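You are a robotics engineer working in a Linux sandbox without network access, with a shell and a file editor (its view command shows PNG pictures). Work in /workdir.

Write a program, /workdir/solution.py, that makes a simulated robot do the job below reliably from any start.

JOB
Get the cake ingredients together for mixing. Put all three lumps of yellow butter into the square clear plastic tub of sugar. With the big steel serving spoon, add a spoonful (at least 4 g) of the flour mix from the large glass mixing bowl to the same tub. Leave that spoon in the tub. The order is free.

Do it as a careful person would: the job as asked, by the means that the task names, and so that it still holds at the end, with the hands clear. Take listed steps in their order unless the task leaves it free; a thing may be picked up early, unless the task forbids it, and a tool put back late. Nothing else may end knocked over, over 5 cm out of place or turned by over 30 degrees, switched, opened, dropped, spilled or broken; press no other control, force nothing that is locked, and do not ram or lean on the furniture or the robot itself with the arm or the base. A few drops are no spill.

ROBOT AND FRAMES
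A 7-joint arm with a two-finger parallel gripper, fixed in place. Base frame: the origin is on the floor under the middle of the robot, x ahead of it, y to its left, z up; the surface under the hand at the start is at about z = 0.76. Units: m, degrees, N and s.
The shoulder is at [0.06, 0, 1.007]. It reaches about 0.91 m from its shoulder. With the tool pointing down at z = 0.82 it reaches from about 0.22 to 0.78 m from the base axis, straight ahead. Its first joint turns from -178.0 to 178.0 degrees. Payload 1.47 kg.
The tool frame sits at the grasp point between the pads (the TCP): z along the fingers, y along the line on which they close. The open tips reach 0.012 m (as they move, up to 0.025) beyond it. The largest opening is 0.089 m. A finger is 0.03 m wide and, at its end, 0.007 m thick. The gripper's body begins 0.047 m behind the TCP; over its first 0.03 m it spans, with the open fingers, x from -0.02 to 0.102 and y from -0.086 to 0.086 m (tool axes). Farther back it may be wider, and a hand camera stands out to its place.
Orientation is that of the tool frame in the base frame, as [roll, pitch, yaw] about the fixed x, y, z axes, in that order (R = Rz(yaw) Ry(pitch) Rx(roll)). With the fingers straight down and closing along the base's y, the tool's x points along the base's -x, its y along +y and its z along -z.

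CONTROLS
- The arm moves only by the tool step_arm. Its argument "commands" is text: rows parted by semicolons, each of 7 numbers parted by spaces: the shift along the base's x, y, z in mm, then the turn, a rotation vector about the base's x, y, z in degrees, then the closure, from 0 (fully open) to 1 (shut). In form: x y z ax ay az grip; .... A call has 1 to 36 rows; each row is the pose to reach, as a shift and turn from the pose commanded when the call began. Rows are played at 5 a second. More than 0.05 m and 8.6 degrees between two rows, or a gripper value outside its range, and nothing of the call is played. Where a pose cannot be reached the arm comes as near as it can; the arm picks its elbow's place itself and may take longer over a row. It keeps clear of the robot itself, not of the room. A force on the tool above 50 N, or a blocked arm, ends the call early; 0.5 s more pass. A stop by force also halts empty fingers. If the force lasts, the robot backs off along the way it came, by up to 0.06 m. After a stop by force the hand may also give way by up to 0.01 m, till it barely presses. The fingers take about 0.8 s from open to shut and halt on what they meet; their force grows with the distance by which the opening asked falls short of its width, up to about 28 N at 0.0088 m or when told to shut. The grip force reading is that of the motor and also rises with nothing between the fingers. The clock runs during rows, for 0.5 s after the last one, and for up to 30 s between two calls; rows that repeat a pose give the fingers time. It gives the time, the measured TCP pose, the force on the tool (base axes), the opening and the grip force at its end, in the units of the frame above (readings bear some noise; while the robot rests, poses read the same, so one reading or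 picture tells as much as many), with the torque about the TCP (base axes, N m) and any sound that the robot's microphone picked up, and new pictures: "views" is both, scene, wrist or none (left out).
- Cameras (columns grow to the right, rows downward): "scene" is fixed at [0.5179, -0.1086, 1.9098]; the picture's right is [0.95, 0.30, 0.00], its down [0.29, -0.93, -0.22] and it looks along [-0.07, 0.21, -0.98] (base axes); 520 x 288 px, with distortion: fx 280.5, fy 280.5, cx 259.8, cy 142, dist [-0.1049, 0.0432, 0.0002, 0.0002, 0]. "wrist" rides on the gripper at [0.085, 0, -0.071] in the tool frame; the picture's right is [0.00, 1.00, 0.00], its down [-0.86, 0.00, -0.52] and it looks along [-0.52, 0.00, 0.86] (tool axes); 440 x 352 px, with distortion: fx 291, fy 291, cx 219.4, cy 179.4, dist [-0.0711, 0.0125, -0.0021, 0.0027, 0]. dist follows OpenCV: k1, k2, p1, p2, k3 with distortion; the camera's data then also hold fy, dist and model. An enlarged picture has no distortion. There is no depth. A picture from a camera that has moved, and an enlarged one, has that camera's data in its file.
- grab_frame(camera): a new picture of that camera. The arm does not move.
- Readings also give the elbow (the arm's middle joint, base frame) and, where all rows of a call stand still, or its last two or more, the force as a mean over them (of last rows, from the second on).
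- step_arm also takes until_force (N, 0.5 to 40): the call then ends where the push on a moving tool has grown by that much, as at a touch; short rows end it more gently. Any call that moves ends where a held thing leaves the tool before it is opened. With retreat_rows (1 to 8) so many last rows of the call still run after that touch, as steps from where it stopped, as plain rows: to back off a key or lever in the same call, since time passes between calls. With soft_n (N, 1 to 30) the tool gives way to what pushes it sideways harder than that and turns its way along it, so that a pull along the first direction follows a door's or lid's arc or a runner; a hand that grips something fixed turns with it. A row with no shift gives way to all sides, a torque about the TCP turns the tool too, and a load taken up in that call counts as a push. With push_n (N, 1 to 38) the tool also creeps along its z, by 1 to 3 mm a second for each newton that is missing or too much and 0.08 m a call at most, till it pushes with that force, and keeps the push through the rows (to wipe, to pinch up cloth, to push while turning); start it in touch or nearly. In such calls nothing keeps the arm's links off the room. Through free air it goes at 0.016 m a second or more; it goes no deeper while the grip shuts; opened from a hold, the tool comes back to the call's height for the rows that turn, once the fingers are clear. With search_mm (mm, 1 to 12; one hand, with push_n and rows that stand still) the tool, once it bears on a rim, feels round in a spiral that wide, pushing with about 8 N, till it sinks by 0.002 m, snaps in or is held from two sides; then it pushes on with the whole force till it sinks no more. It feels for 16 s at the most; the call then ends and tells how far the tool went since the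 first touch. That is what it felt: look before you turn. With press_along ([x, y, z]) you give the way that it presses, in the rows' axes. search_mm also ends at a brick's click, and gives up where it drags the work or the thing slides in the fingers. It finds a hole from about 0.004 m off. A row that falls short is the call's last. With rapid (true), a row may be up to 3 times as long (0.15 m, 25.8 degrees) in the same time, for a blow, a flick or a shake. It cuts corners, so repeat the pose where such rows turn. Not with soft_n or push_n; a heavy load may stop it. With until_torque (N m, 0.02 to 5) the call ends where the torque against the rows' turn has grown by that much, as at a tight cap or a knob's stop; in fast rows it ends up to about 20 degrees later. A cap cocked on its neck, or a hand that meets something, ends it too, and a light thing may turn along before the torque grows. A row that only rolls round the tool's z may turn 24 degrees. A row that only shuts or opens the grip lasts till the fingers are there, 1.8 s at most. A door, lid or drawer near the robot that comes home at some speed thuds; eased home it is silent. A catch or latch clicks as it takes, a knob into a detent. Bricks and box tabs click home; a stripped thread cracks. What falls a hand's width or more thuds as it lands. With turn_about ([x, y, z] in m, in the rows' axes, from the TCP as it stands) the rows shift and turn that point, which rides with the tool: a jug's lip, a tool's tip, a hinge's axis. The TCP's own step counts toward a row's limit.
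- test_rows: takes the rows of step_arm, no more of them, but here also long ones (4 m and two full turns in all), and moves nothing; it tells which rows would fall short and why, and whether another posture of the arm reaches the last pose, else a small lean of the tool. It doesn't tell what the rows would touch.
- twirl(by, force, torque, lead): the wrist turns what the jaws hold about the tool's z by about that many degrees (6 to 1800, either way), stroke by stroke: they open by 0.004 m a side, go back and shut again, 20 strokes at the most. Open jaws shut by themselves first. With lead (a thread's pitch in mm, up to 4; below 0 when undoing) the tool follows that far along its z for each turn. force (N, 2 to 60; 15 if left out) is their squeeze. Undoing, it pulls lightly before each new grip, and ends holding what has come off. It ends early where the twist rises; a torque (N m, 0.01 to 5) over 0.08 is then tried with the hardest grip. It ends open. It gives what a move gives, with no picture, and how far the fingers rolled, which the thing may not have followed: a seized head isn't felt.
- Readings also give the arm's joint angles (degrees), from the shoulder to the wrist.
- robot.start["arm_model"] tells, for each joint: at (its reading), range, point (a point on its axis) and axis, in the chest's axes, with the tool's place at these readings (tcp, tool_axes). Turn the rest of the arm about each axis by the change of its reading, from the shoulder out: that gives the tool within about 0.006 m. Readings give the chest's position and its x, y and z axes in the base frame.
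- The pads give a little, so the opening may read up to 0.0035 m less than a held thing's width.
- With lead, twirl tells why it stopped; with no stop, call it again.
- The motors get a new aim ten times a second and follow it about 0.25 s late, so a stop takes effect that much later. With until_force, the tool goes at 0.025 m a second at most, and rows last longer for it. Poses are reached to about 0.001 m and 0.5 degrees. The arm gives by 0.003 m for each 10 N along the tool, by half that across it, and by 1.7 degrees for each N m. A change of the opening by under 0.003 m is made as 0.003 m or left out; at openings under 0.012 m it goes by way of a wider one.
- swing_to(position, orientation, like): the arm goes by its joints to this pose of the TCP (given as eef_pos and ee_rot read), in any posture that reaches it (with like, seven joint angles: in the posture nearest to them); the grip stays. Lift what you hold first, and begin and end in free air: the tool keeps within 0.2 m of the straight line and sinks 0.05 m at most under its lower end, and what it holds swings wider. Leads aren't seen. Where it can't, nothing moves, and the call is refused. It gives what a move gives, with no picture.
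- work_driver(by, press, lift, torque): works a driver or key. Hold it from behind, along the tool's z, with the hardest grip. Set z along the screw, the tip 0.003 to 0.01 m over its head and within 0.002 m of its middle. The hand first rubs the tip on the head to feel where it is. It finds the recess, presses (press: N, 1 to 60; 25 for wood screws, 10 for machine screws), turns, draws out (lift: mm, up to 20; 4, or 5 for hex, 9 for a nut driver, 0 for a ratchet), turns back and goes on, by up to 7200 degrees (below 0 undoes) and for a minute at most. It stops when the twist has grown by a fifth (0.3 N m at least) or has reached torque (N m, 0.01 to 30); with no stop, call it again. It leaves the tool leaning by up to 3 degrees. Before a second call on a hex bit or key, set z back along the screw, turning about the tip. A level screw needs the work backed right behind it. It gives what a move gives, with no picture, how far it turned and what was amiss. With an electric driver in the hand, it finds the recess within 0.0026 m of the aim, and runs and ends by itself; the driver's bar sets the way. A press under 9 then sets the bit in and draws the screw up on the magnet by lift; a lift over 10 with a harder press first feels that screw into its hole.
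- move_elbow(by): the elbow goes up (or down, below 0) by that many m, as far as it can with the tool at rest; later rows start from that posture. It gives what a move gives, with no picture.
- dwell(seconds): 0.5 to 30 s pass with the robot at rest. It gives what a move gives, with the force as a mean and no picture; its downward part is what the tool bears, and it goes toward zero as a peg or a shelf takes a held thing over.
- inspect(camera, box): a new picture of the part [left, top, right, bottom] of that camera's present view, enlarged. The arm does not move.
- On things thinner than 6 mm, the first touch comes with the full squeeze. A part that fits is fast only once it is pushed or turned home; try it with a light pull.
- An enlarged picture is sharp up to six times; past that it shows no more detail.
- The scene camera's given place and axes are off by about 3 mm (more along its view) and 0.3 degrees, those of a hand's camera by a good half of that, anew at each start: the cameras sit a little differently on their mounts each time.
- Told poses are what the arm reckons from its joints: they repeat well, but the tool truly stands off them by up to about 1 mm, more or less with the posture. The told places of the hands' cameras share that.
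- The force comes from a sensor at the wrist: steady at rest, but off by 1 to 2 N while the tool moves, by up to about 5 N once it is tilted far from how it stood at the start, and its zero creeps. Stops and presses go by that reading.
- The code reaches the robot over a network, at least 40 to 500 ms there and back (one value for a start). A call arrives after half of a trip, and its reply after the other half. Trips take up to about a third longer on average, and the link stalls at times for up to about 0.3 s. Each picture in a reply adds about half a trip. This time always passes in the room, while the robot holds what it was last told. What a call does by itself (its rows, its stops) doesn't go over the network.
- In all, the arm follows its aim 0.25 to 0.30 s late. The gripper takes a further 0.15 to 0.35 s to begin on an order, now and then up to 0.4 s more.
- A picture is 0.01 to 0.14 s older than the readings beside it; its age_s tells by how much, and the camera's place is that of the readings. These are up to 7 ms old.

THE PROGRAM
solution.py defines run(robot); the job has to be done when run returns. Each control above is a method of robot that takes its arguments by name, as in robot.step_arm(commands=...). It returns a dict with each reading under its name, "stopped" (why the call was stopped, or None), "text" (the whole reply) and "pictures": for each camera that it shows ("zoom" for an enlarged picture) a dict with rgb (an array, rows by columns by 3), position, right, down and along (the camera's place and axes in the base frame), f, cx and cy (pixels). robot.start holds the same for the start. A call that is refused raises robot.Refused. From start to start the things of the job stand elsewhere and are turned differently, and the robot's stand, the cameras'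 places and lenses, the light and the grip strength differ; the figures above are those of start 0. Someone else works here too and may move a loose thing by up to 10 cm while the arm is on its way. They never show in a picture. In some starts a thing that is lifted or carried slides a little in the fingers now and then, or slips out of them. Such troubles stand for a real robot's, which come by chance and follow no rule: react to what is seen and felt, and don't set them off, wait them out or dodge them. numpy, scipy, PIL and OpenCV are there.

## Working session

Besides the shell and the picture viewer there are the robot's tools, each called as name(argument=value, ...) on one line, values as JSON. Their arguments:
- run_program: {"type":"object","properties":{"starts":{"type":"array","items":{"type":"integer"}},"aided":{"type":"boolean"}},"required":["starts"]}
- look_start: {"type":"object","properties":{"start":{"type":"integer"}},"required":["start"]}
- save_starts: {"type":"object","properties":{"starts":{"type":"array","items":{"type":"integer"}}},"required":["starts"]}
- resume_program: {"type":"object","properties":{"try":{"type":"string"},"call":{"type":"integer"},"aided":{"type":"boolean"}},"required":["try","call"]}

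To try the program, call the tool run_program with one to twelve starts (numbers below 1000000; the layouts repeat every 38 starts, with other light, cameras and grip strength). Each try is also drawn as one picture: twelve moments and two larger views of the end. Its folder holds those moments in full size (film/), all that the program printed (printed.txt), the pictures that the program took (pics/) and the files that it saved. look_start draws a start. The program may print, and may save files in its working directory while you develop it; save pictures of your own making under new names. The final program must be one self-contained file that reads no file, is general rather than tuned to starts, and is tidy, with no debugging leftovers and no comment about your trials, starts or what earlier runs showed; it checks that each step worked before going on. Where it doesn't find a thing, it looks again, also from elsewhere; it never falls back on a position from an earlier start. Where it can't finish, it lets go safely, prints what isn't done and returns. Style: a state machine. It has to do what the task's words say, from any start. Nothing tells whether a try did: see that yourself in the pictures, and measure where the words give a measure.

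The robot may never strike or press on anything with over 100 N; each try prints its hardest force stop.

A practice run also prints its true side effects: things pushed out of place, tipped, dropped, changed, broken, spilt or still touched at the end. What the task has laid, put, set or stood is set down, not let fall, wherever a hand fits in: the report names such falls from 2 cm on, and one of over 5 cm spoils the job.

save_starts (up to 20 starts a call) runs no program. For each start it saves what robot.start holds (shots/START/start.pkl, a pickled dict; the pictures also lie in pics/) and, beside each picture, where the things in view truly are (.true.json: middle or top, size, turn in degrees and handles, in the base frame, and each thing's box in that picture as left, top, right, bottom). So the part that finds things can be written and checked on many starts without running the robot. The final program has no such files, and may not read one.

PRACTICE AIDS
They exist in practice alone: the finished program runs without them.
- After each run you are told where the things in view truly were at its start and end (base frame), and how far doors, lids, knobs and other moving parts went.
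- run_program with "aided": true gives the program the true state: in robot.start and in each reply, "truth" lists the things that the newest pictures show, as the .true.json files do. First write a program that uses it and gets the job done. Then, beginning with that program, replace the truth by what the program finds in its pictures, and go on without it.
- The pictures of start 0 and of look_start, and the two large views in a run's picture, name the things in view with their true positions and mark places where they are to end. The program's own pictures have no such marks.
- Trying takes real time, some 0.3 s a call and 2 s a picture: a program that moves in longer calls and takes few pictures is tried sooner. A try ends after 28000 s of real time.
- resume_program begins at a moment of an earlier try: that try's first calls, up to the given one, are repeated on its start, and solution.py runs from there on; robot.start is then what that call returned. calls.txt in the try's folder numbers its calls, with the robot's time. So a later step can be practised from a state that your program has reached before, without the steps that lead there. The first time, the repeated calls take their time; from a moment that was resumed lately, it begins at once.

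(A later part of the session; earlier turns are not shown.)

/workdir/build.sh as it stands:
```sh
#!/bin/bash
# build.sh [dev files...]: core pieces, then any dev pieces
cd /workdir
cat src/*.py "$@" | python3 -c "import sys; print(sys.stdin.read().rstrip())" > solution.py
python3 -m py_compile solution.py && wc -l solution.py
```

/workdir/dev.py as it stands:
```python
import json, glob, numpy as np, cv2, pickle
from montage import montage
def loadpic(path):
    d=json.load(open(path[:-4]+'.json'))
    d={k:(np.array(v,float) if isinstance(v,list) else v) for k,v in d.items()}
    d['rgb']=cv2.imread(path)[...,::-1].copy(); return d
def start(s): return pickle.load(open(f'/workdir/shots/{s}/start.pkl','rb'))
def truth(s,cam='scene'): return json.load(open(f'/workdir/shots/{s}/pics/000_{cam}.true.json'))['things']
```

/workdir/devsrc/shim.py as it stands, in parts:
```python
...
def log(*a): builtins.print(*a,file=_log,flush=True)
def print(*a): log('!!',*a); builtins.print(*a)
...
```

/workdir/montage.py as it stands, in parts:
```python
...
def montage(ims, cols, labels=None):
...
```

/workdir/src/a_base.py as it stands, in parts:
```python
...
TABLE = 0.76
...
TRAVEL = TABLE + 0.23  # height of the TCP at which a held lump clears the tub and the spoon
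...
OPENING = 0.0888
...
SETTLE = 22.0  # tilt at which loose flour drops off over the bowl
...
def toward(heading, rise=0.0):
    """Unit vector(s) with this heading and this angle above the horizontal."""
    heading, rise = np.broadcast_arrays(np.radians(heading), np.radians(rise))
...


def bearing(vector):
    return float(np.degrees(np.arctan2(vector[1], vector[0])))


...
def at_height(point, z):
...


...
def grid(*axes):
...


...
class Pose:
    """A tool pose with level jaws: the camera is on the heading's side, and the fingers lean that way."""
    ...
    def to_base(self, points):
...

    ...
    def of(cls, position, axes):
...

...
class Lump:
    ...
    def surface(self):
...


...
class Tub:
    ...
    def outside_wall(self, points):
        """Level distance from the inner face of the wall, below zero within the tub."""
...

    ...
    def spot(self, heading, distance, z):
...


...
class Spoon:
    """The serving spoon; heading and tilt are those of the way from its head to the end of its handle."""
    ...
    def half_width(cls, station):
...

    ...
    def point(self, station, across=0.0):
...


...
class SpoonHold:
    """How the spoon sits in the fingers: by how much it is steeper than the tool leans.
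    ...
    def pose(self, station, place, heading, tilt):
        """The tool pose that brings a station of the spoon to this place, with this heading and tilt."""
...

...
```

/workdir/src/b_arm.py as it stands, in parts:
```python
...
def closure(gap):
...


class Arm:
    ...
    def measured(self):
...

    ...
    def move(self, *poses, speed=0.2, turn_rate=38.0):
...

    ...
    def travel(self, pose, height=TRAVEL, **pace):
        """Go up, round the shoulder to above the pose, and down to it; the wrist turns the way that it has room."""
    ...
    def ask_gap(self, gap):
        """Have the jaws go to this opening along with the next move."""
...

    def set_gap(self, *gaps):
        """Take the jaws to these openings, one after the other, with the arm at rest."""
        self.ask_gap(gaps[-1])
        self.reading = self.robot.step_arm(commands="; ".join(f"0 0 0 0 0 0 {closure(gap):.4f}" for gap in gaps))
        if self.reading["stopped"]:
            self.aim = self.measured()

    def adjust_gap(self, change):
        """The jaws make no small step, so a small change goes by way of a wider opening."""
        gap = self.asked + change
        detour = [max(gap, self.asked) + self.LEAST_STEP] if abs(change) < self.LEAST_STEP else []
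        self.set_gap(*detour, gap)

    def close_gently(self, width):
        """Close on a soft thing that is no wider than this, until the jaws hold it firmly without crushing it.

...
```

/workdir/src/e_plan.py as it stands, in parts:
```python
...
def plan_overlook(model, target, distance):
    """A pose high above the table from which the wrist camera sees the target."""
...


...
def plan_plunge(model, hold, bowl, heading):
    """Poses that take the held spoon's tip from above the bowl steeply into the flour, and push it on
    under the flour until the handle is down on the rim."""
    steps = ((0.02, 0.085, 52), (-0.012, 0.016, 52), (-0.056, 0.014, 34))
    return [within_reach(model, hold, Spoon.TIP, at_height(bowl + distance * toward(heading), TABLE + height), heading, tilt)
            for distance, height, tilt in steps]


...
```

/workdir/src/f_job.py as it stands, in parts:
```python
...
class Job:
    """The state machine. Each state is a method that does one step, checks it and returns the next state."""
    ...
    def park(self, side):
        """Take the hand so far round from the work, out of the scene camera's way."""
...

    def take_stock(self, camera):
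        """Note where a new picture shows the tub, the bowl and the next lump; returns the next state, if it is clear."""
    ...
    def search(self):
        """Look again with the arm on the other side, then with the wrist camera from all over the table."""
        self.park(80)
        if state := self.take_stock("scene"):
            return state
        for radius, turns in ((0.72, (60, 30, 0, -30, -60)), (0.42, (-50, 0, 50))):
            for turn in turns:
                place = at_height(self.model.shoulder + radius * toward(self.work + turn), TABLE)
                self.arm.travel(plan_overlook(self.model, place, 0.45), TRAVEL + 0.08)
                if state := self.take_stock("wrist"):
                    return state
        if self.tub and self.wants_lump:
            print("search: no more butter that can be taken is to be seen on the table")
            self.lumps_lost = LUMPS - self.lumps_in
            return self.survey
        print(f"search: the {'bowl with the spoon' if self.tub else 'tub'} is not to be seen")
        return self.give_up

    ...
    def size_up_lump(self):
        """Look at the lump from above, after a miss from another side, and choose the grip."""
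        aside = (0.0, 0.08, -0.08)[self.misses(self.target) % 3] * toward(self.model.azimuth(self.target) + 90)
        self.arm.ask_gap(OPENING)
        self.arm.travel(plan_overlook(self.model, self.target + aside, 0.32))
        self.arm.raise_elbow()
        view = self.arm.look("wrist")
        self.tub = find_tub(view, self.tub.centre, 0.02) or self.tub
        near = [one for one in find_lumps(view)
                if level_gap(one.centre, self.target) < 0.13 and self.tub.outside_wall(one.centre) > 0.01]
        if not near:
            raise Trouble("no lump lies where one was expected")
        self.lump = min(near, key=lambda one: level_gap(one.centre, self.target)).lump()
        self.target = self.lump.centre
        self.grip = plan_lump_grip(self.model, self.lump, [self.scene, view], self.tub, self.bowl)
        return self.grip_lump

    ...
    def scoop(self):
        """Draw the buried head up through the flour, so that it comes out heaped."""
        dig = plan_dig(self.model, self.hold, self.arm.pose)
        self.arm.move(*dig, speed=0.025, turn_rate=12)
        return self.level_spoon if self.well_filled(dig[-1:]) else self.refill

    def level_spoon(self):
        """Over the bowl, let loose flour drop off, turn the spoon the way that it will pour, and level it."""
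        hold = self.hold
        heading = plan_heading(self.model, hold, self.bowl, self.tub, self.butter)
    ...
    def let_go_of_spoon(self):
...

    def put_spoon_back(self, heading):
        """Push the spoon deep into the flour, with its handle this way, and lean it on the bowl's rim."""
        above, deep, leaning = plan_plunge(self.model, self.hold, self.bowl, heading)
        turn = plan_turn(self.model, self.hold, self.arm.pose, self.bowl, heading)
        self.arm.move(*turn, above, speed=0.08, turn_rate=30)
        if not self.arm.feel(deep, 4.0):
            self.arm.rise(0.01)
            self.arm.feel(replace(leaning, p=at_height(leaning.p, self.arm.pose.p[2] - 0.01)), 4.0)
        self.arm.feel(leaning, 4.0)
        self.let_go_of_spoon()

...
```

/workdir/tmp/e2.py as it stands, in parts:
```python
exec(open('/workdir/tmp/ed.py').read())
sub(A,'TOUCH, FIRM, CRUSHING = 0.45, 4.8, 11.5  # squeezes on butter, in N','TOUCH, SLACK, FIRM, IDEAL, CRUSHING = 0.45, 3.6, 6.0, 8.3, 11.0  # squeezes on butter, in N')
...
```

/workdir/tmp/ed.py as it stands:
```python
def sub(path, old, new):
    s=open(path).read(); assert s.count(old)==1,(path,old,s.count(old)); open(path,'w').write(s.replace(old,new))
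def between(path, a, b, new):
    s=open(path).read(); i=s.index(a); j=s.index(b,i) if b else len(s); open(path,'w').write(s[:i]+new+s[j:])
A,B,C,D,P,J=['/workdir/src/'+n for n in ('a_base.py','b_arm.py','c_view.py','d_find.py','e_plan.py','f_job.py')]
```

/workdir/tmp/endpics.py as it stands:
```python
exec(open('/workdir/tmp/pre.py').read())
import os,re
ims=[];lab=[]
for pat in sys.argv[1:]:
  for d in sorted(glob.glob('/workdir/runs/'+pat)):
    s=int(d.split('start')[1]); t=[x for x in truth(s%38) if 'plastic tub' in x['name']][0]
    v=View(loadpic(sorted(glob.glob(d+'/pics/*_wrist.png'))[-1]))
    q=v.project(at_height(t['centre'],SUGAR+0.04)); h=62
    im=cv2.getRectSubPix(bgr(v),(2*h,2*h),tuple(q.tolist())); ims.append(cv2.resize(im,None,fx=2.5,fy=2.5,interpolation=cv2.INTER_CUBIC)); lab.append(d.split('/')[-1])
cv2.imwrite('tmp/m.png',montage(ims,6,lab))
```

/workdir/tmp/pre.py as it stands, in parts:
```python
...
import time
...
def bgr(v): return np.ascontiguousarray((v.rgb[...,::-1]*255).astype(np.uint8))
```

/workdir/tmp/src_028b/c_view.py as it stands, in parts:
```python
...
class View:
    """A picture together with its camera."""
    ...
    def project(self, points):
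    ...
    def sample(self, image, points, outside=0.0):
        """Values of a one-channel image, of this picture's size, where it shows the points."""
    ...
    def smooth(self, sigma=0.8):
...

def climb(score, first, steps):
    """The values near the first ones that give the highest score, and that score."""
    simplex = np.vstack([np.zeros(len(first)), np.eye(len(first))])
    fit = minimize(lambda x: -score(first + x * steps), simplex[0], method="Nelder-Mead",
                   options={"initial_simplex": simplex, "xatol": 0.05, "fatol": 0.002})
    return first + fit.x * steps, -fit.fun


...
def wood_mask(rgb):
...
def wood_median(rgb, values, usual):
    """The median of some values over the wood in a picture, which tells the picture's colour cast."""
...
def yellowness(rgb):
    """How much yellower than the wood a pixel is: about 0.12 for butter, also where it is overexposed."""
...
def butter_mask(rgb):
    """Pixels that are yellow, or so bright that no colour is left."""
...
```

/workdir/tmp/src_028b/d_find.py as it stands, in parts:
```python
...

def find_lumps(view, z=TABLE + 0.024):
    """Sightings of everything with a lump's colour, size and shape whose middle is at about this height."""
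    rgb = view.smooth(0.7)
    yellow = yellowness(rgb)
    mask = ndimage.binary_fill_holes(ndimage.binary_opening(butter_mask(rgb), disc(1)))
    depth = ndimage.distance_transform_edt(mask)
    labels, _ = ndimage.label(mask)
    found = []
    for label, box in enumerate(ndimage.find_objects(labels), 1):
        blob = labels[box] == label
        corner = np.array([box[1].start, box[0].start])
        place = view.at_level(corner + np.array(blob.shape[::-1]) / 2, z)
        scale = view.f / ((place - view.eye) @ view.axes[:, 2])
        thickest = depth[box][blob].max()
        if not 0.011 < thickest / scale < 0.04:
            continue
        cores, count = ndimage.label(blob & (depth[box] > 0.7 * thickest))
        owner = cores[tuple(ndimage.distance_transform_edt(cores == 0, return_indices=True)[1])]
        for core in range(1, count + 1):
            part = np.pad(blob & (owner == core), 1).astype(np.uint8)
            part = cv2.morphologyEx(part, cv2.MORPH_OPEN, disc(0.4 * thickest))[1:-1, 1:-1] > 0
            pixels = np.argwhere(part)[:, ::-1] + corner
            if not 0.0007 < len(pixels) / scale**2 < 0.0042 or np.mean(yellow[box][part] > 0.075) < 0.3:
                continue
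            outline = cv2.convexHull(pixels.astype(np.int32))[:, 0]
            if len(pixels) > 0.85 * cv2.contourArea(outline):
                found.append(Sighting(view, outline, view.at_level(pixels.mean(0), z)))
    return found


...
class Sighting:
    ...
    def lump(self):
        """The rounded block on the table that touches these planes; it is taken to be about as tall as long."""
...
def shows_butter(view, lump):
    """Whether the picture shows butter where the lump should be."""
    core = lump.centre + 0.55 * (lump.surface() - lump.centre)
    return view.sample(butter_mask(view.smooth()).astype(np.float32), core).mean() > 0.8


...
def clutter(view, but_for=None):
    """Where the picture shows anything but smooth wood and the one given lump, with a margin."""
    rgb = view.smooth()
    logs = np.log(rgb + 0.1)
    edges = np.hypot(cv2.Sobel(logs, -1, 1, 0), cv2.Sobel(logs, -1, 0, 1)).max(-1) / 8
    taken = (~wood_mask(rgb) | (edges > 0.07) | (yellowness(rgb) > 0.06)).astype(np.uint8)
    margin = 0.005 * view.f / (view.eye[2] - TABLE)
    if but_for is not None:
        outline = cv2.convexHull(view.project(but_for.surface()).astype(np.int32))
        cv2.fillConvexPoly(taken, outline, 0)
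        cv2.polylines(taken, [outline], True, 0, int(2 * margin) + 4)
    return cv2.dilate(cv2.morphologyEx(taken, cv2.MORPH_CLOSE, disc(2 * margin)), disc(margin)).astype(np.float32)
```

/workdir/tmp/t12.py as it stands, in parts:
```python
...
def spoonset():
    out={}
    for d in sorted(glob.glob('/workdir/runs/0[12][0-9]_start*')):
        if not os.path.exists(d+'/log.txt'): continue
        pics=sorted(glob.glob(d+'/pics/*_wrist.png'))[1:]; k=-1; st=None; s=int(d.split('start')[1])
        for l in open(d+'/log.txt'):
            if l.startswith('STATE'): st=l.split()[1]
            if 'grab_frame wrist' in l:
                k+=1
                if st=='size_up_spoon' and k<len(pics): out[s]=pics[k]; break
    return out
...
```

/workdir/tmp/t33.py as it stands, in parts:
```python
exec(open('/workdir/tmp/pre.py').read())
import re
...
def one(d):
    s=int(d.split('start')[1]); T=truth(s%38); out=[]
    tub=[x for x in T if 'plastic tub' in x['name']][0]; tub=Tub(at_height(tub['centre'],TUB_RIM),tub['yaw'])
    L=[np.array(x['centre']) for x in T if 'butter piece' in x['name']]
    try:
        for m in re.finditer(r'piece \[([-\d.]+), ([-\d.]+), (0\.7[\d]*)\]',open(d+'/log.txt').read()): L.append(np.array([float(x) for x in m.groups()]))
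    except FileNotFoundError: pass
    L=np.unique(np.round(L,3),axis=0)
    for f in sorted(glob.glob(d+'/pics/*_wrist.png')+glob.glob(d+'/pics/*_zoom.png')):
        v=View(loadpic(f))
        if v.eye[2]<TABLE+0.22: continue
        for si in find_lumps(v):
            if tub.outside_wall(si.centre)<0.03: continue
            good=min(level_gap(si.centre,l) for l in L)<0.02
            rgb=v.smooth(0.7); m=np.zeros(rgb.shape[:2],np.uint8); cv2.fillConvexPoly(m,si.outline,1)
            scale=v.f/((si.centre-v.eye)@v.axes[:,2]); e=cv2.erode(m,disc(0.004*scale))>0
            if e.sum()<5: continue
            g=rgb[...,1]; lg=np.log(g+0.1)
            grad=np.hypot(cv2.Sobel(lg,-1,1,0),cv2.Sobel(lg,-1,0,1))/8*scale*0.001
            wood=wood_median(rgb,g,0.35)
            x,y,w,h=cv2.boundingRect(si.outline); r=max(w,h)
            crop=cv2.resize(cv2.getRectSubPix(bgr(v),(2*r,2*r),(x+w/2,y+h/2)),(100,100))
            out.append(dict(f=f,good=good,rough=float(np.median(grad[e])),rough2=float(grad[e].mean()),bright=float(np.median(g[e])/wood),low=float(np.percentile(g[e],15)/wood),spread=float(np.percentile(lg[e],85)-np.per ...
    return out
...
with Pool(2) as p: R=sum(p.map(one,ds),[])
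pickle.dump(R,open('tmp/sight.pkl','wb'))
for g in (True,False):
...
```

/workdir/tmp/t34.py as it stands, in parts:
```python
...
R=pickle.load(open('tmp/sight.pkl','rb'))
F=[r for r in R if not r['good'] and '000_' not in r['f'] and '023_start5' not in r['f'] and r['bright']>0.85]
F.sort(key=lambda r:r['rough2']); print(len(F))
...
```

View /workdir/tmp/m.png

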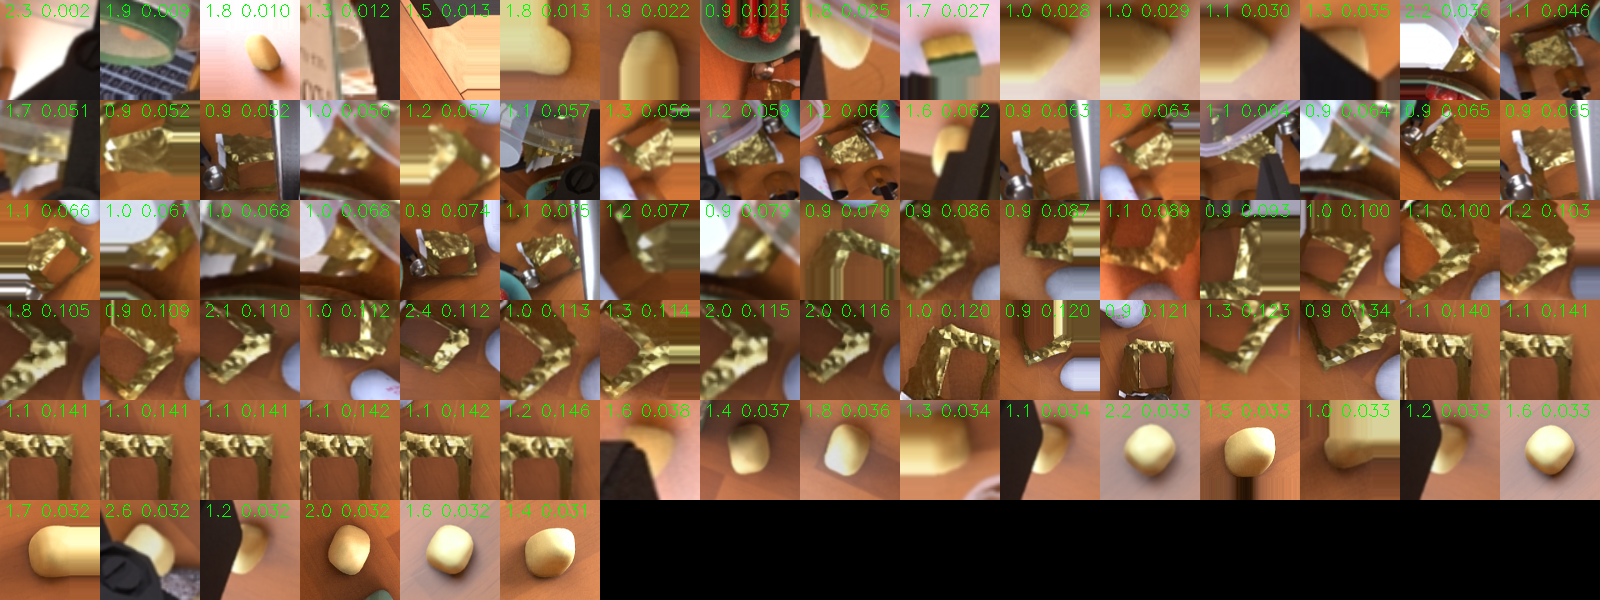

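```bash
cd /workdir; cat > tmp/e3.py <<'E'
exec(open('/workdir/tmp/ed.py').read())
sub(C,'''def climb(score''','''def edges(rgb):
    """For each colour, by what share it changes from one pixel to the next."""
    logs = np.log(rgb + 0.1)
    return np.hypot(cv2.Sobel(logs, -1, 1, 0), cv2.Sobel(logs, -1, 0, 1)) / 8


def climb(score''')
sub(D,'''    logs = np.log(rgb + 0.1)
    edges = np.hypot(cv2.Sobel(logs, -1, 1, 0), cv2.Sobel(logs, -1, 0, 1)).max(-1) / 8
    taken = (~wood_mask(rgb) | (edges > 0.07) |''','''    taken = (~wood_mask(rgb) | (edges(rgb).max(-1) > 0.07) |''')
sub(D,'''    """Sightings of everything with a lump's colour, size and shape whose middle is at about this height."""
    rgb = view.smooth(0.7)
    yellow = yellowness(rgb)
''','''    """Sightings of everything on the table with a lump's colour, size, shape and smooth face."""
    rgb, z = view.smooth(0.7), TABLE + 0.024
    yellow, rough = yellowness(rgb), edges(rgb)[..., 1]
    bright = rgb[..., 1] / wood_median(rgb, rgb[..., 1], 0.35)
''')
sub(D,'def find_lumps(view, z=TABLE + 0.024):','def find_lumps(view):')
sub(D,'''                continue
            outline = cv2.convexHull''','''                continue
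            face = part & (depth[box] > 0.004 * scale)
            if rough[box][face].mean() * scale > 46 or np.median(bright[box][face]) < 0.85:
                continue
            outline = cv2.convexHull''')
sub(D,'''    """Whether the picture shows butter where the lump should be."""
    core = lump.centre + 0.55 * (lump.surface() - lump.centre)
''','''    """Whether the picture shows butter where the lump should be, be it upright or on its side."""
    core = at_height(lump.centre, TABLE + 0.018) + [0.5, 0.5, 0.3] * (lump.surface() - lump.centre)
''')
sub(B,'''        if self.reading["stopped"]:
            self.aim = self.measured()

    def adjust''','''        if self.reading["stopped"]:
            self.aim = self.measured()

    def adjust''')
sub(B,'''        self.set_gap(*detour, gap)
''','''        self.set_gap(*detour, gap)
        if self.reading["stopped"]:
            self.set_gap(gap)
''')
sub(J,'''        """Look again with the arm on the other side, then with the wrist camera from all over the table."""
        self.park(80)
        if state := self.take_stock("scene"):
            return state
        for radius, turns in ((0.72, (60, 30, 0, -30, -60)), (0.42, (-50, 0, 50))):
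            for turn in turns:
                place = at_height(self.model.shoulder + radius * toward(self.work + turn), TABLE)
                self.arm.travel(plan_overlook(self.model, place, 0.45), TRAVEL + 0.08)
                if state := self.take_stock("wrist"):
                    return state
''','''        """Look again with the arm on the other side, then with the wrist camera behind the tub and all over the table."""
        self.park(80)
        if state := self.take_stock("scene"):
            return state
        places = [self.tub.spot(bearing(self.tub.centre - self.scene.eye), 0.1, TABLE)] if self.tub else []
        for radius, turns in ((0.72, (60, 30, 0, -30, -60)), (0.42, (-50, 0, 50))):
            places += [at_height(self.model.shoulder + radius * toward(self.work + turn), TABLE) for turn in turns]
        self.arm.ask_gap(OPENING)
        for place in places:
            self.arm.travel(plan_overlook(self.model, place, 0.45), TRAVEL + 0.08)
            if state := self.take_stock("wrist"):
                return state
''')
E
python tmp/e3.py; grep -n "find_lumps(" src/*.py; sed -n '/^def find_lumps/,/^@dataclass/p' src/d_find.py
```

```text
src/d_find.py:65:def find_lumps(view):
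src/f_job.py:91:            if any(level_gap(one.centre, place) < 0.03 for one in find_lumps(near)):
src/f_job.py:141:        near = [one for one in find_lumps(view)
def find_lumps(view):
    """Sightings of everything on the table with a lump's colour, size, shape and smooth face."""
    rgb, z = view.smooth(0.7), TABLE + 0.024
    yellow, rough = yellowness(rgb), edges(rgb)[..., 1]
    bright = rgb[..., 1] / wood_median(rgb, rgb[..., 1], 0.35)
    mask = ndimage.binary_fill_holes(ndimage.binary_opening(butter_mask(rgb), disc(1)))
    depth = ndimage.distance_transform_edt(mask)
    labels, _ = ndimage.label(mask)
    found = []
    for label, box in enumerate(ndimage.find_objects(labels), 1):
        blob = labels[box] == label
        corner = np.array([box[1].start, box[0].start])
        place = view.at_level(corner + np.array(blob.shape[::-1]) / 2, z)
        scale = view.f / ((place - view.eye) @ view.axes[:, 2])
        thickest = depth[box][blob].max()
        if not 0.011 < thickest / scale < 0.04:
            continue
        cores, count = ndimage.label(blob & (depth[box] > 0.7 * thickest))
        owner = cores[tuple(ndimage.distance_transform_edt(cores == 0, return_indices=True)[1])]
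        for core in range(1, count + 1):
            part = np.pad(blob & (owner == core), 1).astype(np.uint8)
            part = cv2.morphologyEx(part, cv2.MORPH_OPEN, disc(0.4 * thickest))[1:-1, 1:-1] > 0
            pixels = np.argwhere(part)[:, ::-1] + corner
            if not 0.0007 < len(pixels) / scale**2 < 0.0042 or np.mean(yellow[box][part] > 0.075) < 0.3:
                continue
            face = part & (depth[box] > 0.004 * scale)
            if rough[box][face].mean() * scale > 46 or np.median(bright[box][face]) < 0.85:
                continue
            outline = cv2.convexHull(pixels.astype(np.int32))[:, 0]
            if len(pixels) > 0.85 * cv2.contourArea(outline):
                found.append(Sighting(view, outline, view.at_level(pixels.mean(0), z)))
    return found


@dataclass
```

```bash
cd /workdir; cat > tmp/e4.py <<'E'
exec(open('/workdir/tmp/ed.py').read())
sub(J,'''        self.arm.ask_gap(OPENING)
        for place in places:
''','''        if self.held is None:
            self.arm.ask_gap(OPENING)
        for place in places:
''')
E
python tmp/e4.py; cp tmp/sight.pkl tmp/sight0.pkl; python tmp/t33.py | grep -v "^  "; cat > tmp/t35.py <<'E'
exec(open('/workdir/tmp/pre.py').read())
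R0=pickle.load(open('tmp/sight0.pkl','rb'));R=pickle.load(open('tmp/sight.pkl','rb'))
k=lambda r:(r['f'],tuple(r['c'].round(3)))
K=set(map(k,R))
print([(r['f'],r['rough2']) for r in R0 if r['good'] and k(r) not in K])
print([(r['f'][5:],r['c'][:2].round(2).tolist()) for r in R if not r['good'] and '000_' not in r['f'] and '023_start5' not in r['f']])
# shows_butter on all grip pictures
import re
for f in sorted(glob.glob('runs/02[89]*/log.txt')+glob.glob('runs/03*/log.txt')):
    txt=open(f).read(); pics=sorted(glob.glob(f[:-7]+'pics/*_wrist.png'))[1:]; i=0; st=None; out=[]
    for l in txt.split('\n'):
        if l.startswith('STATE'): st=l.split()[1]
        if '-> (Lump' in l: lump=eval(l.split('-> (')[1].split(', Grip')[0].replace('array','np.array'))
        if 'grab_frame wrist' in l:
            if st=='grip_lump':
                v=View(loadpic(pics[i])); m=butter_mask(v.smooth()).astype(np.float32)
                a=v.sample(m,lump.centre+0.55*(lump.surface()-lump.centre)).mean()
                b=v.sample(m,at_height(lump.centre, TABLE + 0.018) + [0.5, 0.5, 0.3] * (lump.surface() - lump.centre)).mean()
                if min(a,b)<0.97: out.append('%s %.2f %.2f'%(pics[i][-13:-10],a,b))
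            i+=1
    if out: print(f,out)
E
python tmp/t35.py
```

```text
True 943
False 69
[]
[('023_start31/pics/043_wrist.png', [-0.01, 0.88]), ('024_start100/pics/008_wrist.png', [0.47, 0.3]), ('024_start102/pics/044_wrist.png', [0.47, 0.38]), ('024_start103/pics/038_wrist.png', [0.5, 0.43]), ('024_start103/pics/044_wrist.png', [0.5, 0.43]), ('024_start103/pics/085_wrist.png', [0.5, 0.43]), ('024_start105/pics/094_wrist.png', [0.29, 0.26]), ('024_start105/pics/155_wrist.png', [0.67, 0.27]), ('027_start2/pics/018_wrist.png', [0.32, 0.25]), ('027_start34/pics/022_wrist.png', [0.84, 0.2]), ('028_start111/pics/251_wrist.png', [1.05, 0.32]), ('028_start111/pics/251_wrist.png', [0.38, 0.73]), ('028_start112/pics/176_wrist.png', [0.81, 0.12]), ('028_start114/pics/138_wrist.png', [0.9, 1.13]), ('030_start120/pics/008_zoom.png', [0.19, 0.23]), ('030_start122/pics/163_wrist.png', [0.82, 0.09]), ('030_start123/pics/012_wrist.png', [0.35, 0.25])]
runs/028_start104/log.txt ['070 0.00 0.00']
runs/028_start106/log.txt ['078 0.00 0.00']
runs/028_start111/log.txt ['013 0.00 0.00']
runs/028_start112/log.txt ['014 0.00 0.00']
runs/028_start113/log.txt ['014 0.00 0.00']
runs/029_start113/log.txt ['106 0.00 0.00']
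runs/030_start117/log.txt ['155 0.68 1.00', '200 0.72 1.00']
runs/030_start120/log.txt ['065 0.94 0.86']
runs/030_start126/log.txt ['063 0.00 0.00']
runs/030_start127/log.txt ['015 0.00 0.00']
```

```bash
cd /workdir; sed -i 's/core).mean() > 0.8/core).mean() > 0.7/' src/d_find.py; ./build.sh devsrc/shim.py; python tmp/endpics.py '030*'; for s in runs/030*; do echo $s $(grep -c "STATE refill" $s/log.txt) $(grep " H " $s/log.txt | sed 's/.*pitch \([-0-9]*\) yaw \([-0-9]*\) tilt \([-0-9]*\).*pitch=\(np.float64(\)\?\([-0-9.]*\).*/\1|\5@\3/' | tr '\n' ' '); done
```

```text
1556 solution.py
runs/030_start117 0 7|6@6 10|7.0@5 10|8.0@4 9|8.0@61
runs/030_start118 0 14|6@13 14|9.5@7 14|11.0@5 14|11.0@63
runs/030_start119 0 5|6@4 6|6.0@2 5|5.5@2 5|6.0@59
runs/030_start120 0 7|6@6 7|4.5@5 7|4.5@5 6|4.0@62
runs/030_start121 0 5|6@4 6|6.0@2 5|5.5@2 6|5.5@60
runs/030_start122 0 15|6@14 15|11.0@6 15|11.0@6 14|10.5@64
runs/030_start123 0 9|6@8 13|10.0@5 13|10.0@5 8|10.5@57
runs/030_start124 0 7|6@6 10|6.0@6 9|6.5@5 11|7.5@64
runs/030_start125 1 11|6@10 66|11.0@57 7|6@6 8|7.0@3 8|8.5@2 8|8.5@59
runs/030_start126 0 8|6@7 9|5.0@6 8|5.5@5 6|5.0@61
runs/030_start127 0 11|6@10 12|9.5@5 12|9.5@5 10|9.5@61
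runs/030_start128 0 7|6@6 5|5.5@2 6|6.0@2 6|6.0@60
```

View /workdir/tmp/m.png

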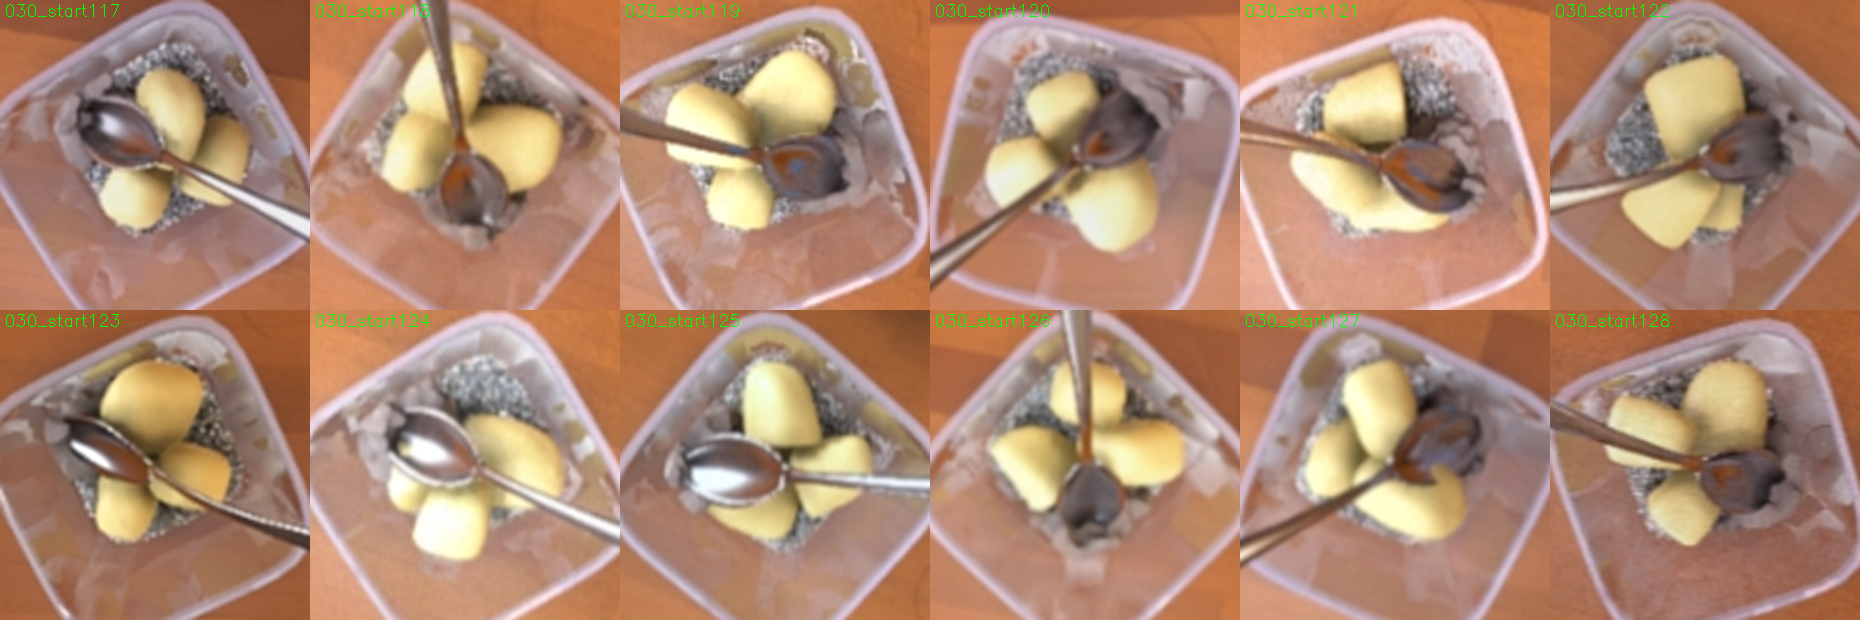

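```bash
cd /workdir; awk '/STATE size_up_spoon/{p=1} p' runs/030_start125/log.txt | sed 's/np.float64//g; s/piece[^|]*| //g' | cut -c1-230 | head -52
```

```text
STATE size_up_spoon cpu 35.9
  123 step_arm t260.9 p[0.6746, -0.0651, 1.0645] rot[179.7, -19.8, -6.0] F[-0.7, -0.6, -0.2] gap 0.0888 sq 0.1 ask 0.0888 q[-25, 13, 21, 93, -6, 56, 4] 
  124 swing_to t262.3 p[0.6746, -0.0657, 1.0646] rot[179.8, -19.9, -6.1] F[-0.3, -0.5, -0.2] gap 0.0888 sq 0.0 q[-6, 12, 0, 93, 0, 55, 0] 
  125 grab_frame wrist
     T tub [0.598, 0.282, 0.831] y-103.0 t0 | spoon [0.702, -0.06, 0.833] y-173.0 t33
   -> (array([ 0.654, -0.068,  0.866]), Spoon(centre=array([ 0.701, -0.06 ,  0.833]), heading=(5.585755998848752), tilt=(33.70438011938281)))
STATE grip_spoon cpu 36.9
  126 step_arm t265.7 p[0.6692, -0.0626, 0.8888] rot[-179.9, -27.8, 5.4] F[-0.9, -1.3, -0.1] gap 0.03 sq 0.1 ask 0.0300 q[-10, 18, 5, 118, 14, 17, -25] 
  127 step_arm t268.6 p[0.693, -0.0608, 0.8441] rot[-179.9, -27.8, 5.4] F[-0.6, -0.9, 0.0] gap 0.0295 sq 0.0 ask 0.0300 q[-10, 27, 5, 114, 15, 13, -25] 
  128 step_arm t270.1 p[0.6931, -0.0611, 0.8443] rot[180.0, -27.8, 5.5] F[0.1, -1.7, 0.2] gap 0.0089 sq 28.3 ask 0.0000 q[-10, 27, 5, 114, 14, 13, -25] 
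   -> SpoonHold(pitch=6)
STATE scoop cpu 36.9
  129 step_arm t273.8 p[0.6893, -0.0608, 0.8884] rot[-179.7, 0.8, 5.7] F[-0.2, -0.3, -0.9] gap 0.0089 sq 27.8 ask 0.0000 q[-3, 37, -4, 78, 2, 66, -13] 
  130 grab_frame wrist
     T tub [0.598, 0.282, 0.831] y-103.0 t0 | spoon [0.692, -0.061, 0.876] y-174.0 t10
     H [ 3.5  0.5 12.3] pitch 11 yaw 0 tilt 10 | believed [ 2.7  0.  13.7] SpoonHold(pitch=6)
   -> SpoonHold(pitch=(11.0))
STATE level_spoon cpu 37.3
  131 step_arm t280.4 p[0.6552, -0.1361, 0.9765] rot[-179.8, 9.0, -57.9] F[-0.2, -0.5, -0.5] gap 0.0089 sq 28.2 ask 0.0000 q[-8, 36, -12, 66, 13, 86, 38] 
  132 grab_frame wrist
     T tub [0.598, 0.282, 0.831] y-103.0 t0 | spoon [0.655, -0.135, 0.946] y121.0 t57
     H [ 4.2 -0.5 30.1] pitch 66 yaw -1 tilt 57 | believed [ 3.4  0.  15. ] SpoonHold(pitch=(11.0))
   -> SpoonHold(pitch=(11.0))
STATE refill cpu 37.9
  133 step_arm t285.0 p[0.6591, -0.1513, 0.9507] rot[-179.9, -40.9, -86.4] F[-0.4, 0.3, -0.6] gap 0.0091 sq 28.0 ask 0.0000 q[20, 29, -26, 93, -33, 60, 100] 
  134 step_arm t287.6 p[0.6577, -0.1364, 0.9183] rot[179.9, -41.0, -86.3] F[-0.3, -0.2, -0.5] gap 0.0091 sq 28.0 ask 0.0000 q[21, 31, -26, 95, -34, 58, 103] stopped in row 7: the force on the tool changed by as much as was asked
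  135 step_arm t289.1 p[0.6578, -0.1366, 0.928] rot[180.0, -41.2, -86.4] F[-0.4, -0.7, -1.1] gap 0.0091 sq 27.5 ask 0.0000 q[21, 30, -26, 94, -34, 59, 103] 
  136 step_arm t291.3 p[0.6572, -0.1061, 0.9186] rot[-179.8, -22.9, -86.8] F[-0.3, -1.2, -1.0] gap 0.0091 sq 27.9 ask 0.0000 q[13, 28, -19, 92, -16, 59, 91] 
  137 step_arm t293.2 p[0.6565, -0.1059, 0.9005] rot[-179.8, -22.8, -86.9] F[-0.3, -0.3, 0.4] gap 0.0091 sq 27.7 ask 0.0000 q[13, 29, -19, 94, -16, 57, 92] stopped in row 5: the force on the tool changed by as much as was asked
  138 step_arm t294.4 p[0.6565, -0.106, 0.9006] rot[-179.8, -22.8, -86.9] F[-0.1, -0.1, -0.3] gap 0.03 sq 0.0 ask 0.0300 q[13, 29, -19, 94, -16, 57, 92] 
  139 step_arm t296.7 p[0.6553, -0.0943, 0.9486] rot[-180.0, -23.3, -86.8] F[-0.3, -0.5, -0.4] gap 0.03 sq 0.0 ask 0.0300 q[14, 26, -19, 90, -17, 64, 91] 
  140 step_arm t299.2 p[0.6558, -0.0942, 1.0382] rot[-180.0, -23.3, -86.8] F[-0.2, -0.4, -0.7] gap 0.03 sq 0.0 ask 0.0300 q[14, 24, -20, 78, -16, 76, 87] 
   -> 
STATE size_up_spoon cpu 38.2
  141 step_arm t302.7 p[0.6755, -0.0703, 1.0649] rot[-179.7, -20.4, -6.6] F[-0.3, -0.8, -0.3] gap 0.0888 sq 0.0 ask 0.0888 q[1, 12, -8, 93, 3, 55, -2] 
  142 grab_frame wrist
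     T tub [0.598, 0.282, 0.831] y-103.0 t0 | spoon [0.657, -0.145, 0.845] y92.0 t37
   -> (array([ 0.654, -0.068,  0.866]), Spoon(centre=array([ 0.656, -0.139,  0.841]), heading=(271.1173014011136), tilt=(38.11497449040243)))
STATE grip_spoon cpu 39.2
  143 step_arm t307.9 p[0.6547, -0.1033, 0.8934] rot[180.0, -32.3, -88.7] F[-0.1, -0.4, -0.3] gap 0.03 sq 0.1 ask 0.0300 q[17, 31, -20, 94, -26, 58, 102] 
  144 step_arm t310.9 p[0.6557, -0.1294, 0.8513] rot[180.0, -32.3, -88.7] F[-0.1, -0.3, -0.3] gap 0.03 sq 0.1 ask 0.0300 q[14, 35, -21, 96, -26, 52, 103] 
  145 step_arm t312.4 p[0.6557, -0.1293, 0.8513] rot[180.0, -32.3, -88.7] F[0.0, -0.3, -0.5] gap 0.0091 sq 27.4 ask 0.0000 q[14, 35, -21, 96, -26, 52, 103] 
   -> SpoonHold(pitch=6)
STATE scoop cpu 39.3
  146 step_arm t316.5 p[0.6555, -0.1302, 0.8881] rot[-179.8, 0.9, -88.6] F[0.0, -0.3, -1.0] gap 0.0091 sq 28.2 ask 0.0000 q[-7, 31, -7, 88, 5, 62, 73] 
  147 grab_frame wrist
     T tub [0.598, 0.282, 0.831] y-103.0 t0 | spoon [0.656, -0.139, 0.875] y92.0 t6
     H [ 8.7 -0.1 13.2] pitch 7 yaw 1 tilt 6 | believed [ 2.7 -0.  13.7] SpoonHold(pitch=6)
   -> SpoonHold(pitch=(7.0))
STATE level_spoon cpu 39.6
  148 step_arm t321.9 p[0.6546, -0.1351, 0.9754] rot[-179.9, 4.4, -57.6] F[-0.1, -0.1, -0.6] gap 0.0089 sq 28.3 ask 0.0000 q[-10, 31, -5, 72, 6, 80, 41] 
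  149 grab_frame wrist
```

```bash
cd /workdir; cat > tmp/t36.py <<'E'
exec(open('/workdir/tmp/pre.py').read())
import re
# all wrist pictures with the spoon in the hand, with true pitch
out=[]
for f in sorted(glob.glob('runs/0[23]*/log.txt')):
    L=open(f).read().split('\n'); pics=sorted(glob.glob(f[:-7]+'pics/*_wrist.png'))[1:]; i=0; st=None
    if sum('grab_frame wrist' in l for l in L)!=len(pics): continue
    for k,l in enumerate(L):
        if l.startswith('STATE'): st=l.split()[1]
        m=re.search(r' p(\[[^\]]*\]) rot(\[[^\]]*\])',l)
        if m: p,rot=eval(m[1]),eval(m[2])
        if 'grab_frame wrist' in l:
            h=[x for x in L[k+1:k+3] if x.startswith('     H')]
            if h: out.append(dict(f=pics[i],state=st,p=p,rot=rot,pitch=float(re.search(r'pitch (-?\d+)',h[0])[1]),c=np.array(h[0].split('[')[1].split(']')[0].split(),float)))
            i+=1
pickle.dump(out,open('tmp/held.pkl','wb')); print(len(out)); print(sorted(int(o['pitch']) for o in out)[-40:])
S=sorted(out,key=lambda o:-o['pitch']); S=S[:3]+[o for o in S[3:] if o['state']=='pour'][:2]+S[40:43]
ims=[]
for o in S:
    v=View(loadpic(o['f'])); im=bgr(v); pose=Pose.of(np.array(o['p']),Rotation.from_euler('xyz',o['rot'],degrees=True).as_matrix())
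    for q in v.project(pose.to_base(SpoonHold(o['pitch']).outline()))[np.r_[0:50,100:150]]: cv2.circle(im,tuple(q.astype(int).tolist()),0,(0,255,0),-1)
    ims.append(im)
cv2.imwrite('tmp/m.png',montage(ims,4,['%s %s %d'%(o['f'][5:17],o['state'],o['pitch']) for o in S]))
E
python tmp/t36.py
```

```text
307
[17, 17, 17, 17, 18, 18, 18, 18, 18, 18, 19, 21, 22, 22, 22, 22, 22, 23, 25, 28, 28, 30, 30, 30, 34, 34, 34, 34, 35, 37, 38, 40, 40, 44, 44, 58, 59, 62, 66, 70]
```

View /workdir/tmp/m.png

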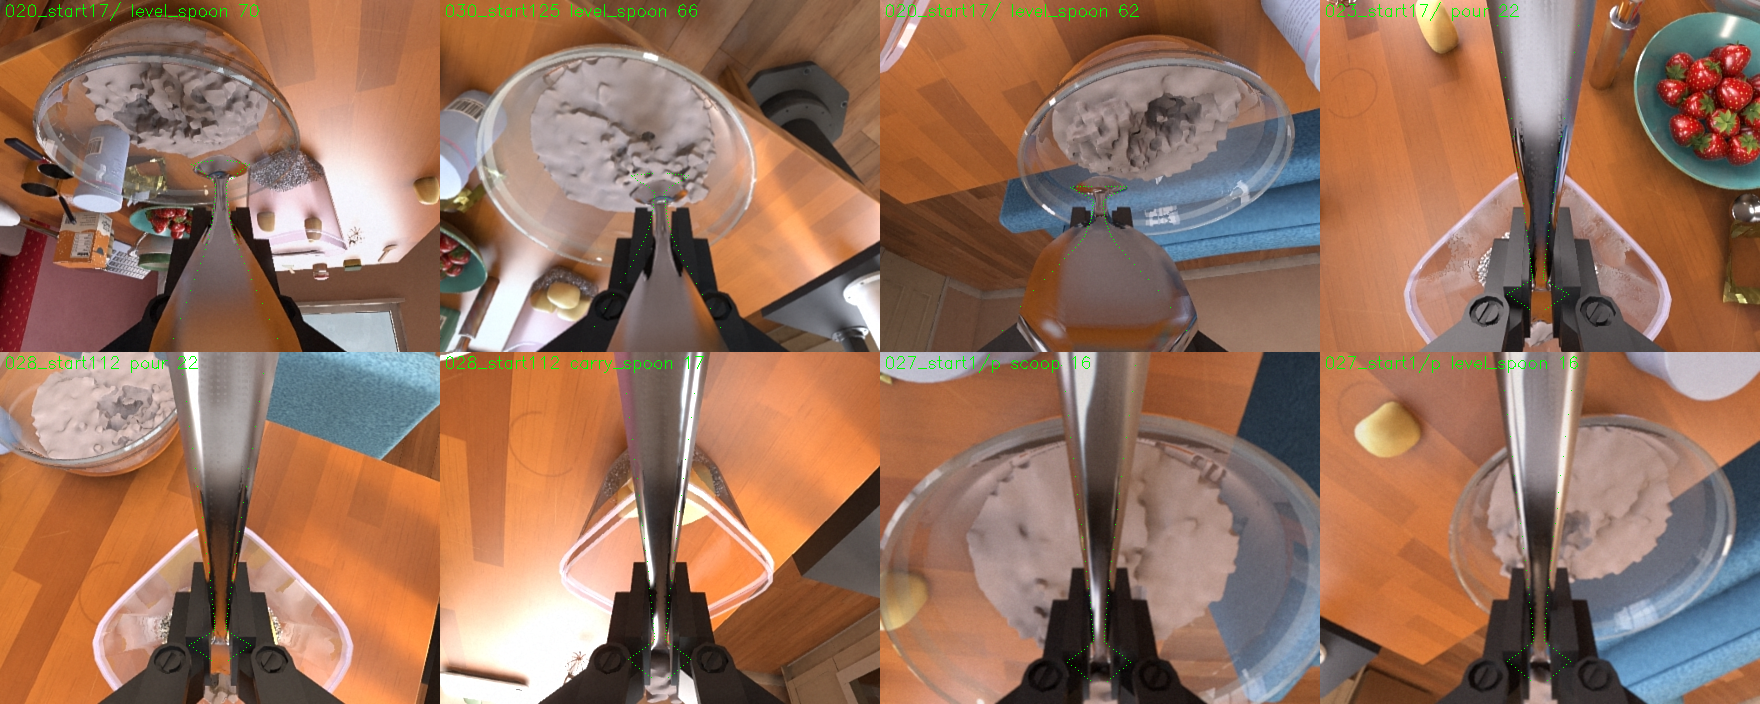

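```bash
cd /workdir; cat > tmp/t37.py <<'E'
exec(open('/workdir/tmp/pre.py').read())
H=pickle.load(open('tmp/held.pkl','rb'))
def find_hold(view, pose):
    steep = edges(view.smooth(1.5)).max(-1)
    logs=np.log(view.smooth(1.0)+0.1)
    stations = np.arange(0.03, 0.12, 0.002)
    half = Spoon.half_width(stations)+EXTRA
    def contrast(guess):
        pitch, shift = guess
        spoon=SpoonHold(pitch).spoon(pose)
        pts=[spoon.point(stations, shift*stations+np.outer([-1,1],half+b)) for b in (-BAND,BAND)]
        inner,outer=(np.stack([view.sample(c,p,np.nan) for c in logs.transpose(2,0,1)],-1) for p in pts)
        d=np.tanh(np.linalg.norm(inner-outer,axis=-1)/0.3)
        ok=~np.isnan(d)
        return np.nansum(d)/(ok.sum()+8)
    g=grid(np.arange(-4,82,2),(-0.03,-0.015,0,0.015,0.03)); sc=np.array([contrast(x) for x in g])
    return g[sc.argmax()][0],sc.max()
def job(o):
    v=View(loadpic(o['f'])); pose=Pose.of(np.array(o['p']),Rotation.from_euler('xyz',o['rot'],degrees=True).as_matrix())
    return find_hold(v,pose)
from multiprocessing import Pool
S=sorted(H,key=lambda o:-o['pitch']); S=S[:24]+S[24::6]
for EXTRA,BAND in ((0.0006,0.0006),(0.001,0.0008)):
    with Pool(2) as p: R=p.map(job,S)
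    print(EXTRA,BAND,' '.join('%d:%d(%.1f)'%(o['pitch'],r[0],r[1]) for o,r in zip(S,R)))
E
time python tmp/t37.py
```

```text
0.0006 0.0006 70:62(0.7) 66:72(0.6) 62:54(0.5) 59:42(0.5) 58:44(0.5) 44:32(0.7) 44:24(0.8) 40:32(0.8) 40:30(0.8) 38:32(0.8) 37:26(0.8) 35:38(0.8) 34:38(0.8) 34:38(0.8) 34:38(0.8) 34:38(0.7) 30:36(0.8) 30:36(0.7) 30:36(0.8) 28:34(0.8) 28:26(0.7) 25:30(0.7) 23:2(0.7) 22:20(0.8) 22:28(0.7) 18:18(0.8) 17:10(0.8) 16:2(0.8) 15:-4(0.6) 14:16(0.7) 14:18(0.9) 13:12(0.7) 12:8(0.7) 12:-4(0.7) 12:-4(0.8) 11:4(0.8) 11:8(0.8) 10:0(0.7) 10:0(0.8) 10:8(0.8) 10:8(0.8) 9:10(0.6) 9:12(0.7) 9:38(0.5) 9:4(0.7) 9:10(0.8) 8:18(0.8) 8:10(0.7) 8:12(0.7) 8:12(0.7) 8:0(0.7) 8:-4(0.7) 8:8(0.8) 8:-2(0.7) 8:0(0.8) 8:-4(0.8) 7:12(0.8) 7:12(0.8) 7:8(0.7) 7:-2(0.6) 7:2(0.6) 7:-4(0.6) 7:-4(0.7) 7:4(0.6) 6:-2(0.6) 6:8(0.7) 6:-4(0.7) 6:0(0.8) 6:2(0.8) 5:6(0.6) 4:0(0.7) 2:-4(0.8)
0.001 0.0008 70:64(0.8) 66:66(0.6) 62:54(0.6) 59:46(0.6) 58:44(0.6) 44:40(0.8) 44:22(0.8) 40:30(0.8) 40:28(0.8) 38:30(0.8) 37:36(0.8) 35:38(0.8) 34:36(0.8) 34:38(0.8) 34:22(0.8) 34:22(0.8) 30:34(0.8) 30:34(0.8) 30:34(0.8) 28:24(0.8) 28:26(0.8) 25:28(0.8) 23:-2(0.7) 22:16(0.8) 22:26(0.8) 18:16(0.8) 17:6(0.8) 16:-4(0.8) 15:-4(0.6) 14:12(0.8) 14:16(0.9) 13:6(0.7) 12:6(0.7) 12:-4(0.7) 12:-4(0.8) 11:0(0.8) 11:6(0.8) 10:-4(0.8) 10:2(0.8) 10:2(0.8) 10:4(0.8) 9:4(0.7) 9:6(0.7) 9:24(0.6) 9:-2(0.7) 9:4(0.8) 8:12(0.8) 8:6(0.7) 8:6(0.7) 8:10(0.7) 8:-4(0.8) 8:-4(0.7) 8:6(0.8) 8:-4(0.7) 8:-4(0.8) 8:-4(0.8) 7:12(0.8) 7:10(0.8) 7:4(0.8) 7:-4(0.6) 7:0(0.6) 7:52(0.6) 7:2(0.7) 7:0(0.7) 6:-4(0.6) 6:-4(0.7) 6:-4(0.6) 6:-4(0.8) 6:0(0.8) 5:-4(0.7) 4:-4(0.7) 2:4(0.8)
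real	0m48.736s
user	1m24.560s
sys	0m2.323s
```

```bash
cd /workdir; python - <<'E'
import pickle,collections
H=pickle.load(open('tmp/held.pkl','rb'))
D=collections.defaultdict(list)
for o in H: D[o['f'].split('/')[1]].append('%s%d'%(o['state'][0],o['pitch']))
print(len(D))
for k,v in D.items():
    if max(int(x[1:]) for x in v)>=17: print(k,' '.join(v))
print(sorted(set(int(k.split('start')[1]) for k in D)))
E
```

```text
66
020_start17 s44 s44 l62 s58 s59 l70
020_start28 s18 l18 c19 p18
020_start5 s25 l28 c28 l30 c30 l30 c34 l34 c34 l35 c34 l38 s37 s40 s40
023_start17 s8 s22 l21 c22 p22
023_start5 s23 s22
024_start102 s11 l11 c15 p17 p17
024_start107 s17 l18 c18 p18
028_start112 s15 l17 c17 p22
030_start125 s11 l66 s7 l8 c8 p8
[0, 1, 2, 3, 4, 5, 13, 15, 17, 28, 31, 34, 37, 69, 72, 96, 97, 98, 99, 100, 101, 102, 103, 104, 105, 106, 107, 108, 109, 110, 111, 112, 113, 114, 115, 116, 117, 118, 119, 120, 121, 122, 123, 124, 125, 126, 127, 128]
```

```bash
cd /workdir; cat > tmp/e5.py <<'E'
exec(open('/workdir/tmp/ed.py').read())
sub(P,'''    under the flour until the handle is down on the rim."""
    steps = ((0.02, 0.085, 52),''','''    under the flour until the handle is down on the rim. The first pose has a spoon within the bowl however far it
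    has swivelled down in the fingers."""
    steps = ((-0.07, 0.125, SETTLE), (0.02, 0.085, 52),''')
sub(J,'''        above, deep, leaning = plan_plunge(''','''        *above, deep, leaning = plan_plunge(''')
sub(J,'''self.arm.move(*turn, above, speed=0.08''','''self.arm.move(*turn, *above, speed=0.08''')
sub(J,'''            return self.level_spoon
        if self.held is not None and self.arm.squeeze > 0.8:''','''            return self.level_spoon
        if self.hold is not None and self.tub.outside_wall(self.hold.spoon(self.arm.pose).point(Spoon.HEAD)) < 0:
            self.let_go_of_spoon()
            return self.check
        if self.held is not None and self.arm.squeeze > 0.8:''')
E
python tmp/e5.py; cat devsrc/spoon_only.py devsrc/force_refill.py; cat > devsrc/swivel.py <<'E'

_wf=Job.well_filled
def well_filled(self,poses):
    self.nwf=getattr(self,'nwf',0)+1
    if self.nwf==2:
        # press the spoon's handle end up? no: loosen the jaws for a moment
        g=self.arm.gap
        self.arm.reading=self.robot.step_arm(commands=f"0 0 0 0 0 0 {closure(g-0.0004):.4f}; 0 0 0 0 0 0 1")
    return _wf(self,poses)
Job.well_filled=well_filled
E
```

```text
def SETUP(job): job.lumps_in=3

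_fl=find_load; _cnt=[0]
def find_load(*a,**k):
    _cnt[0]+=1
    return None if _cnt[0] in FAILS else _fl(*a,**k)
FAILS=(1,)
```

```bash
cd /workdir; rm devsrc/swivel.py; ./build.sh devsrc/shim.py devsrc/spoon_only.py devsrc/force_refill.py
```

```text
1568 solution.py
```

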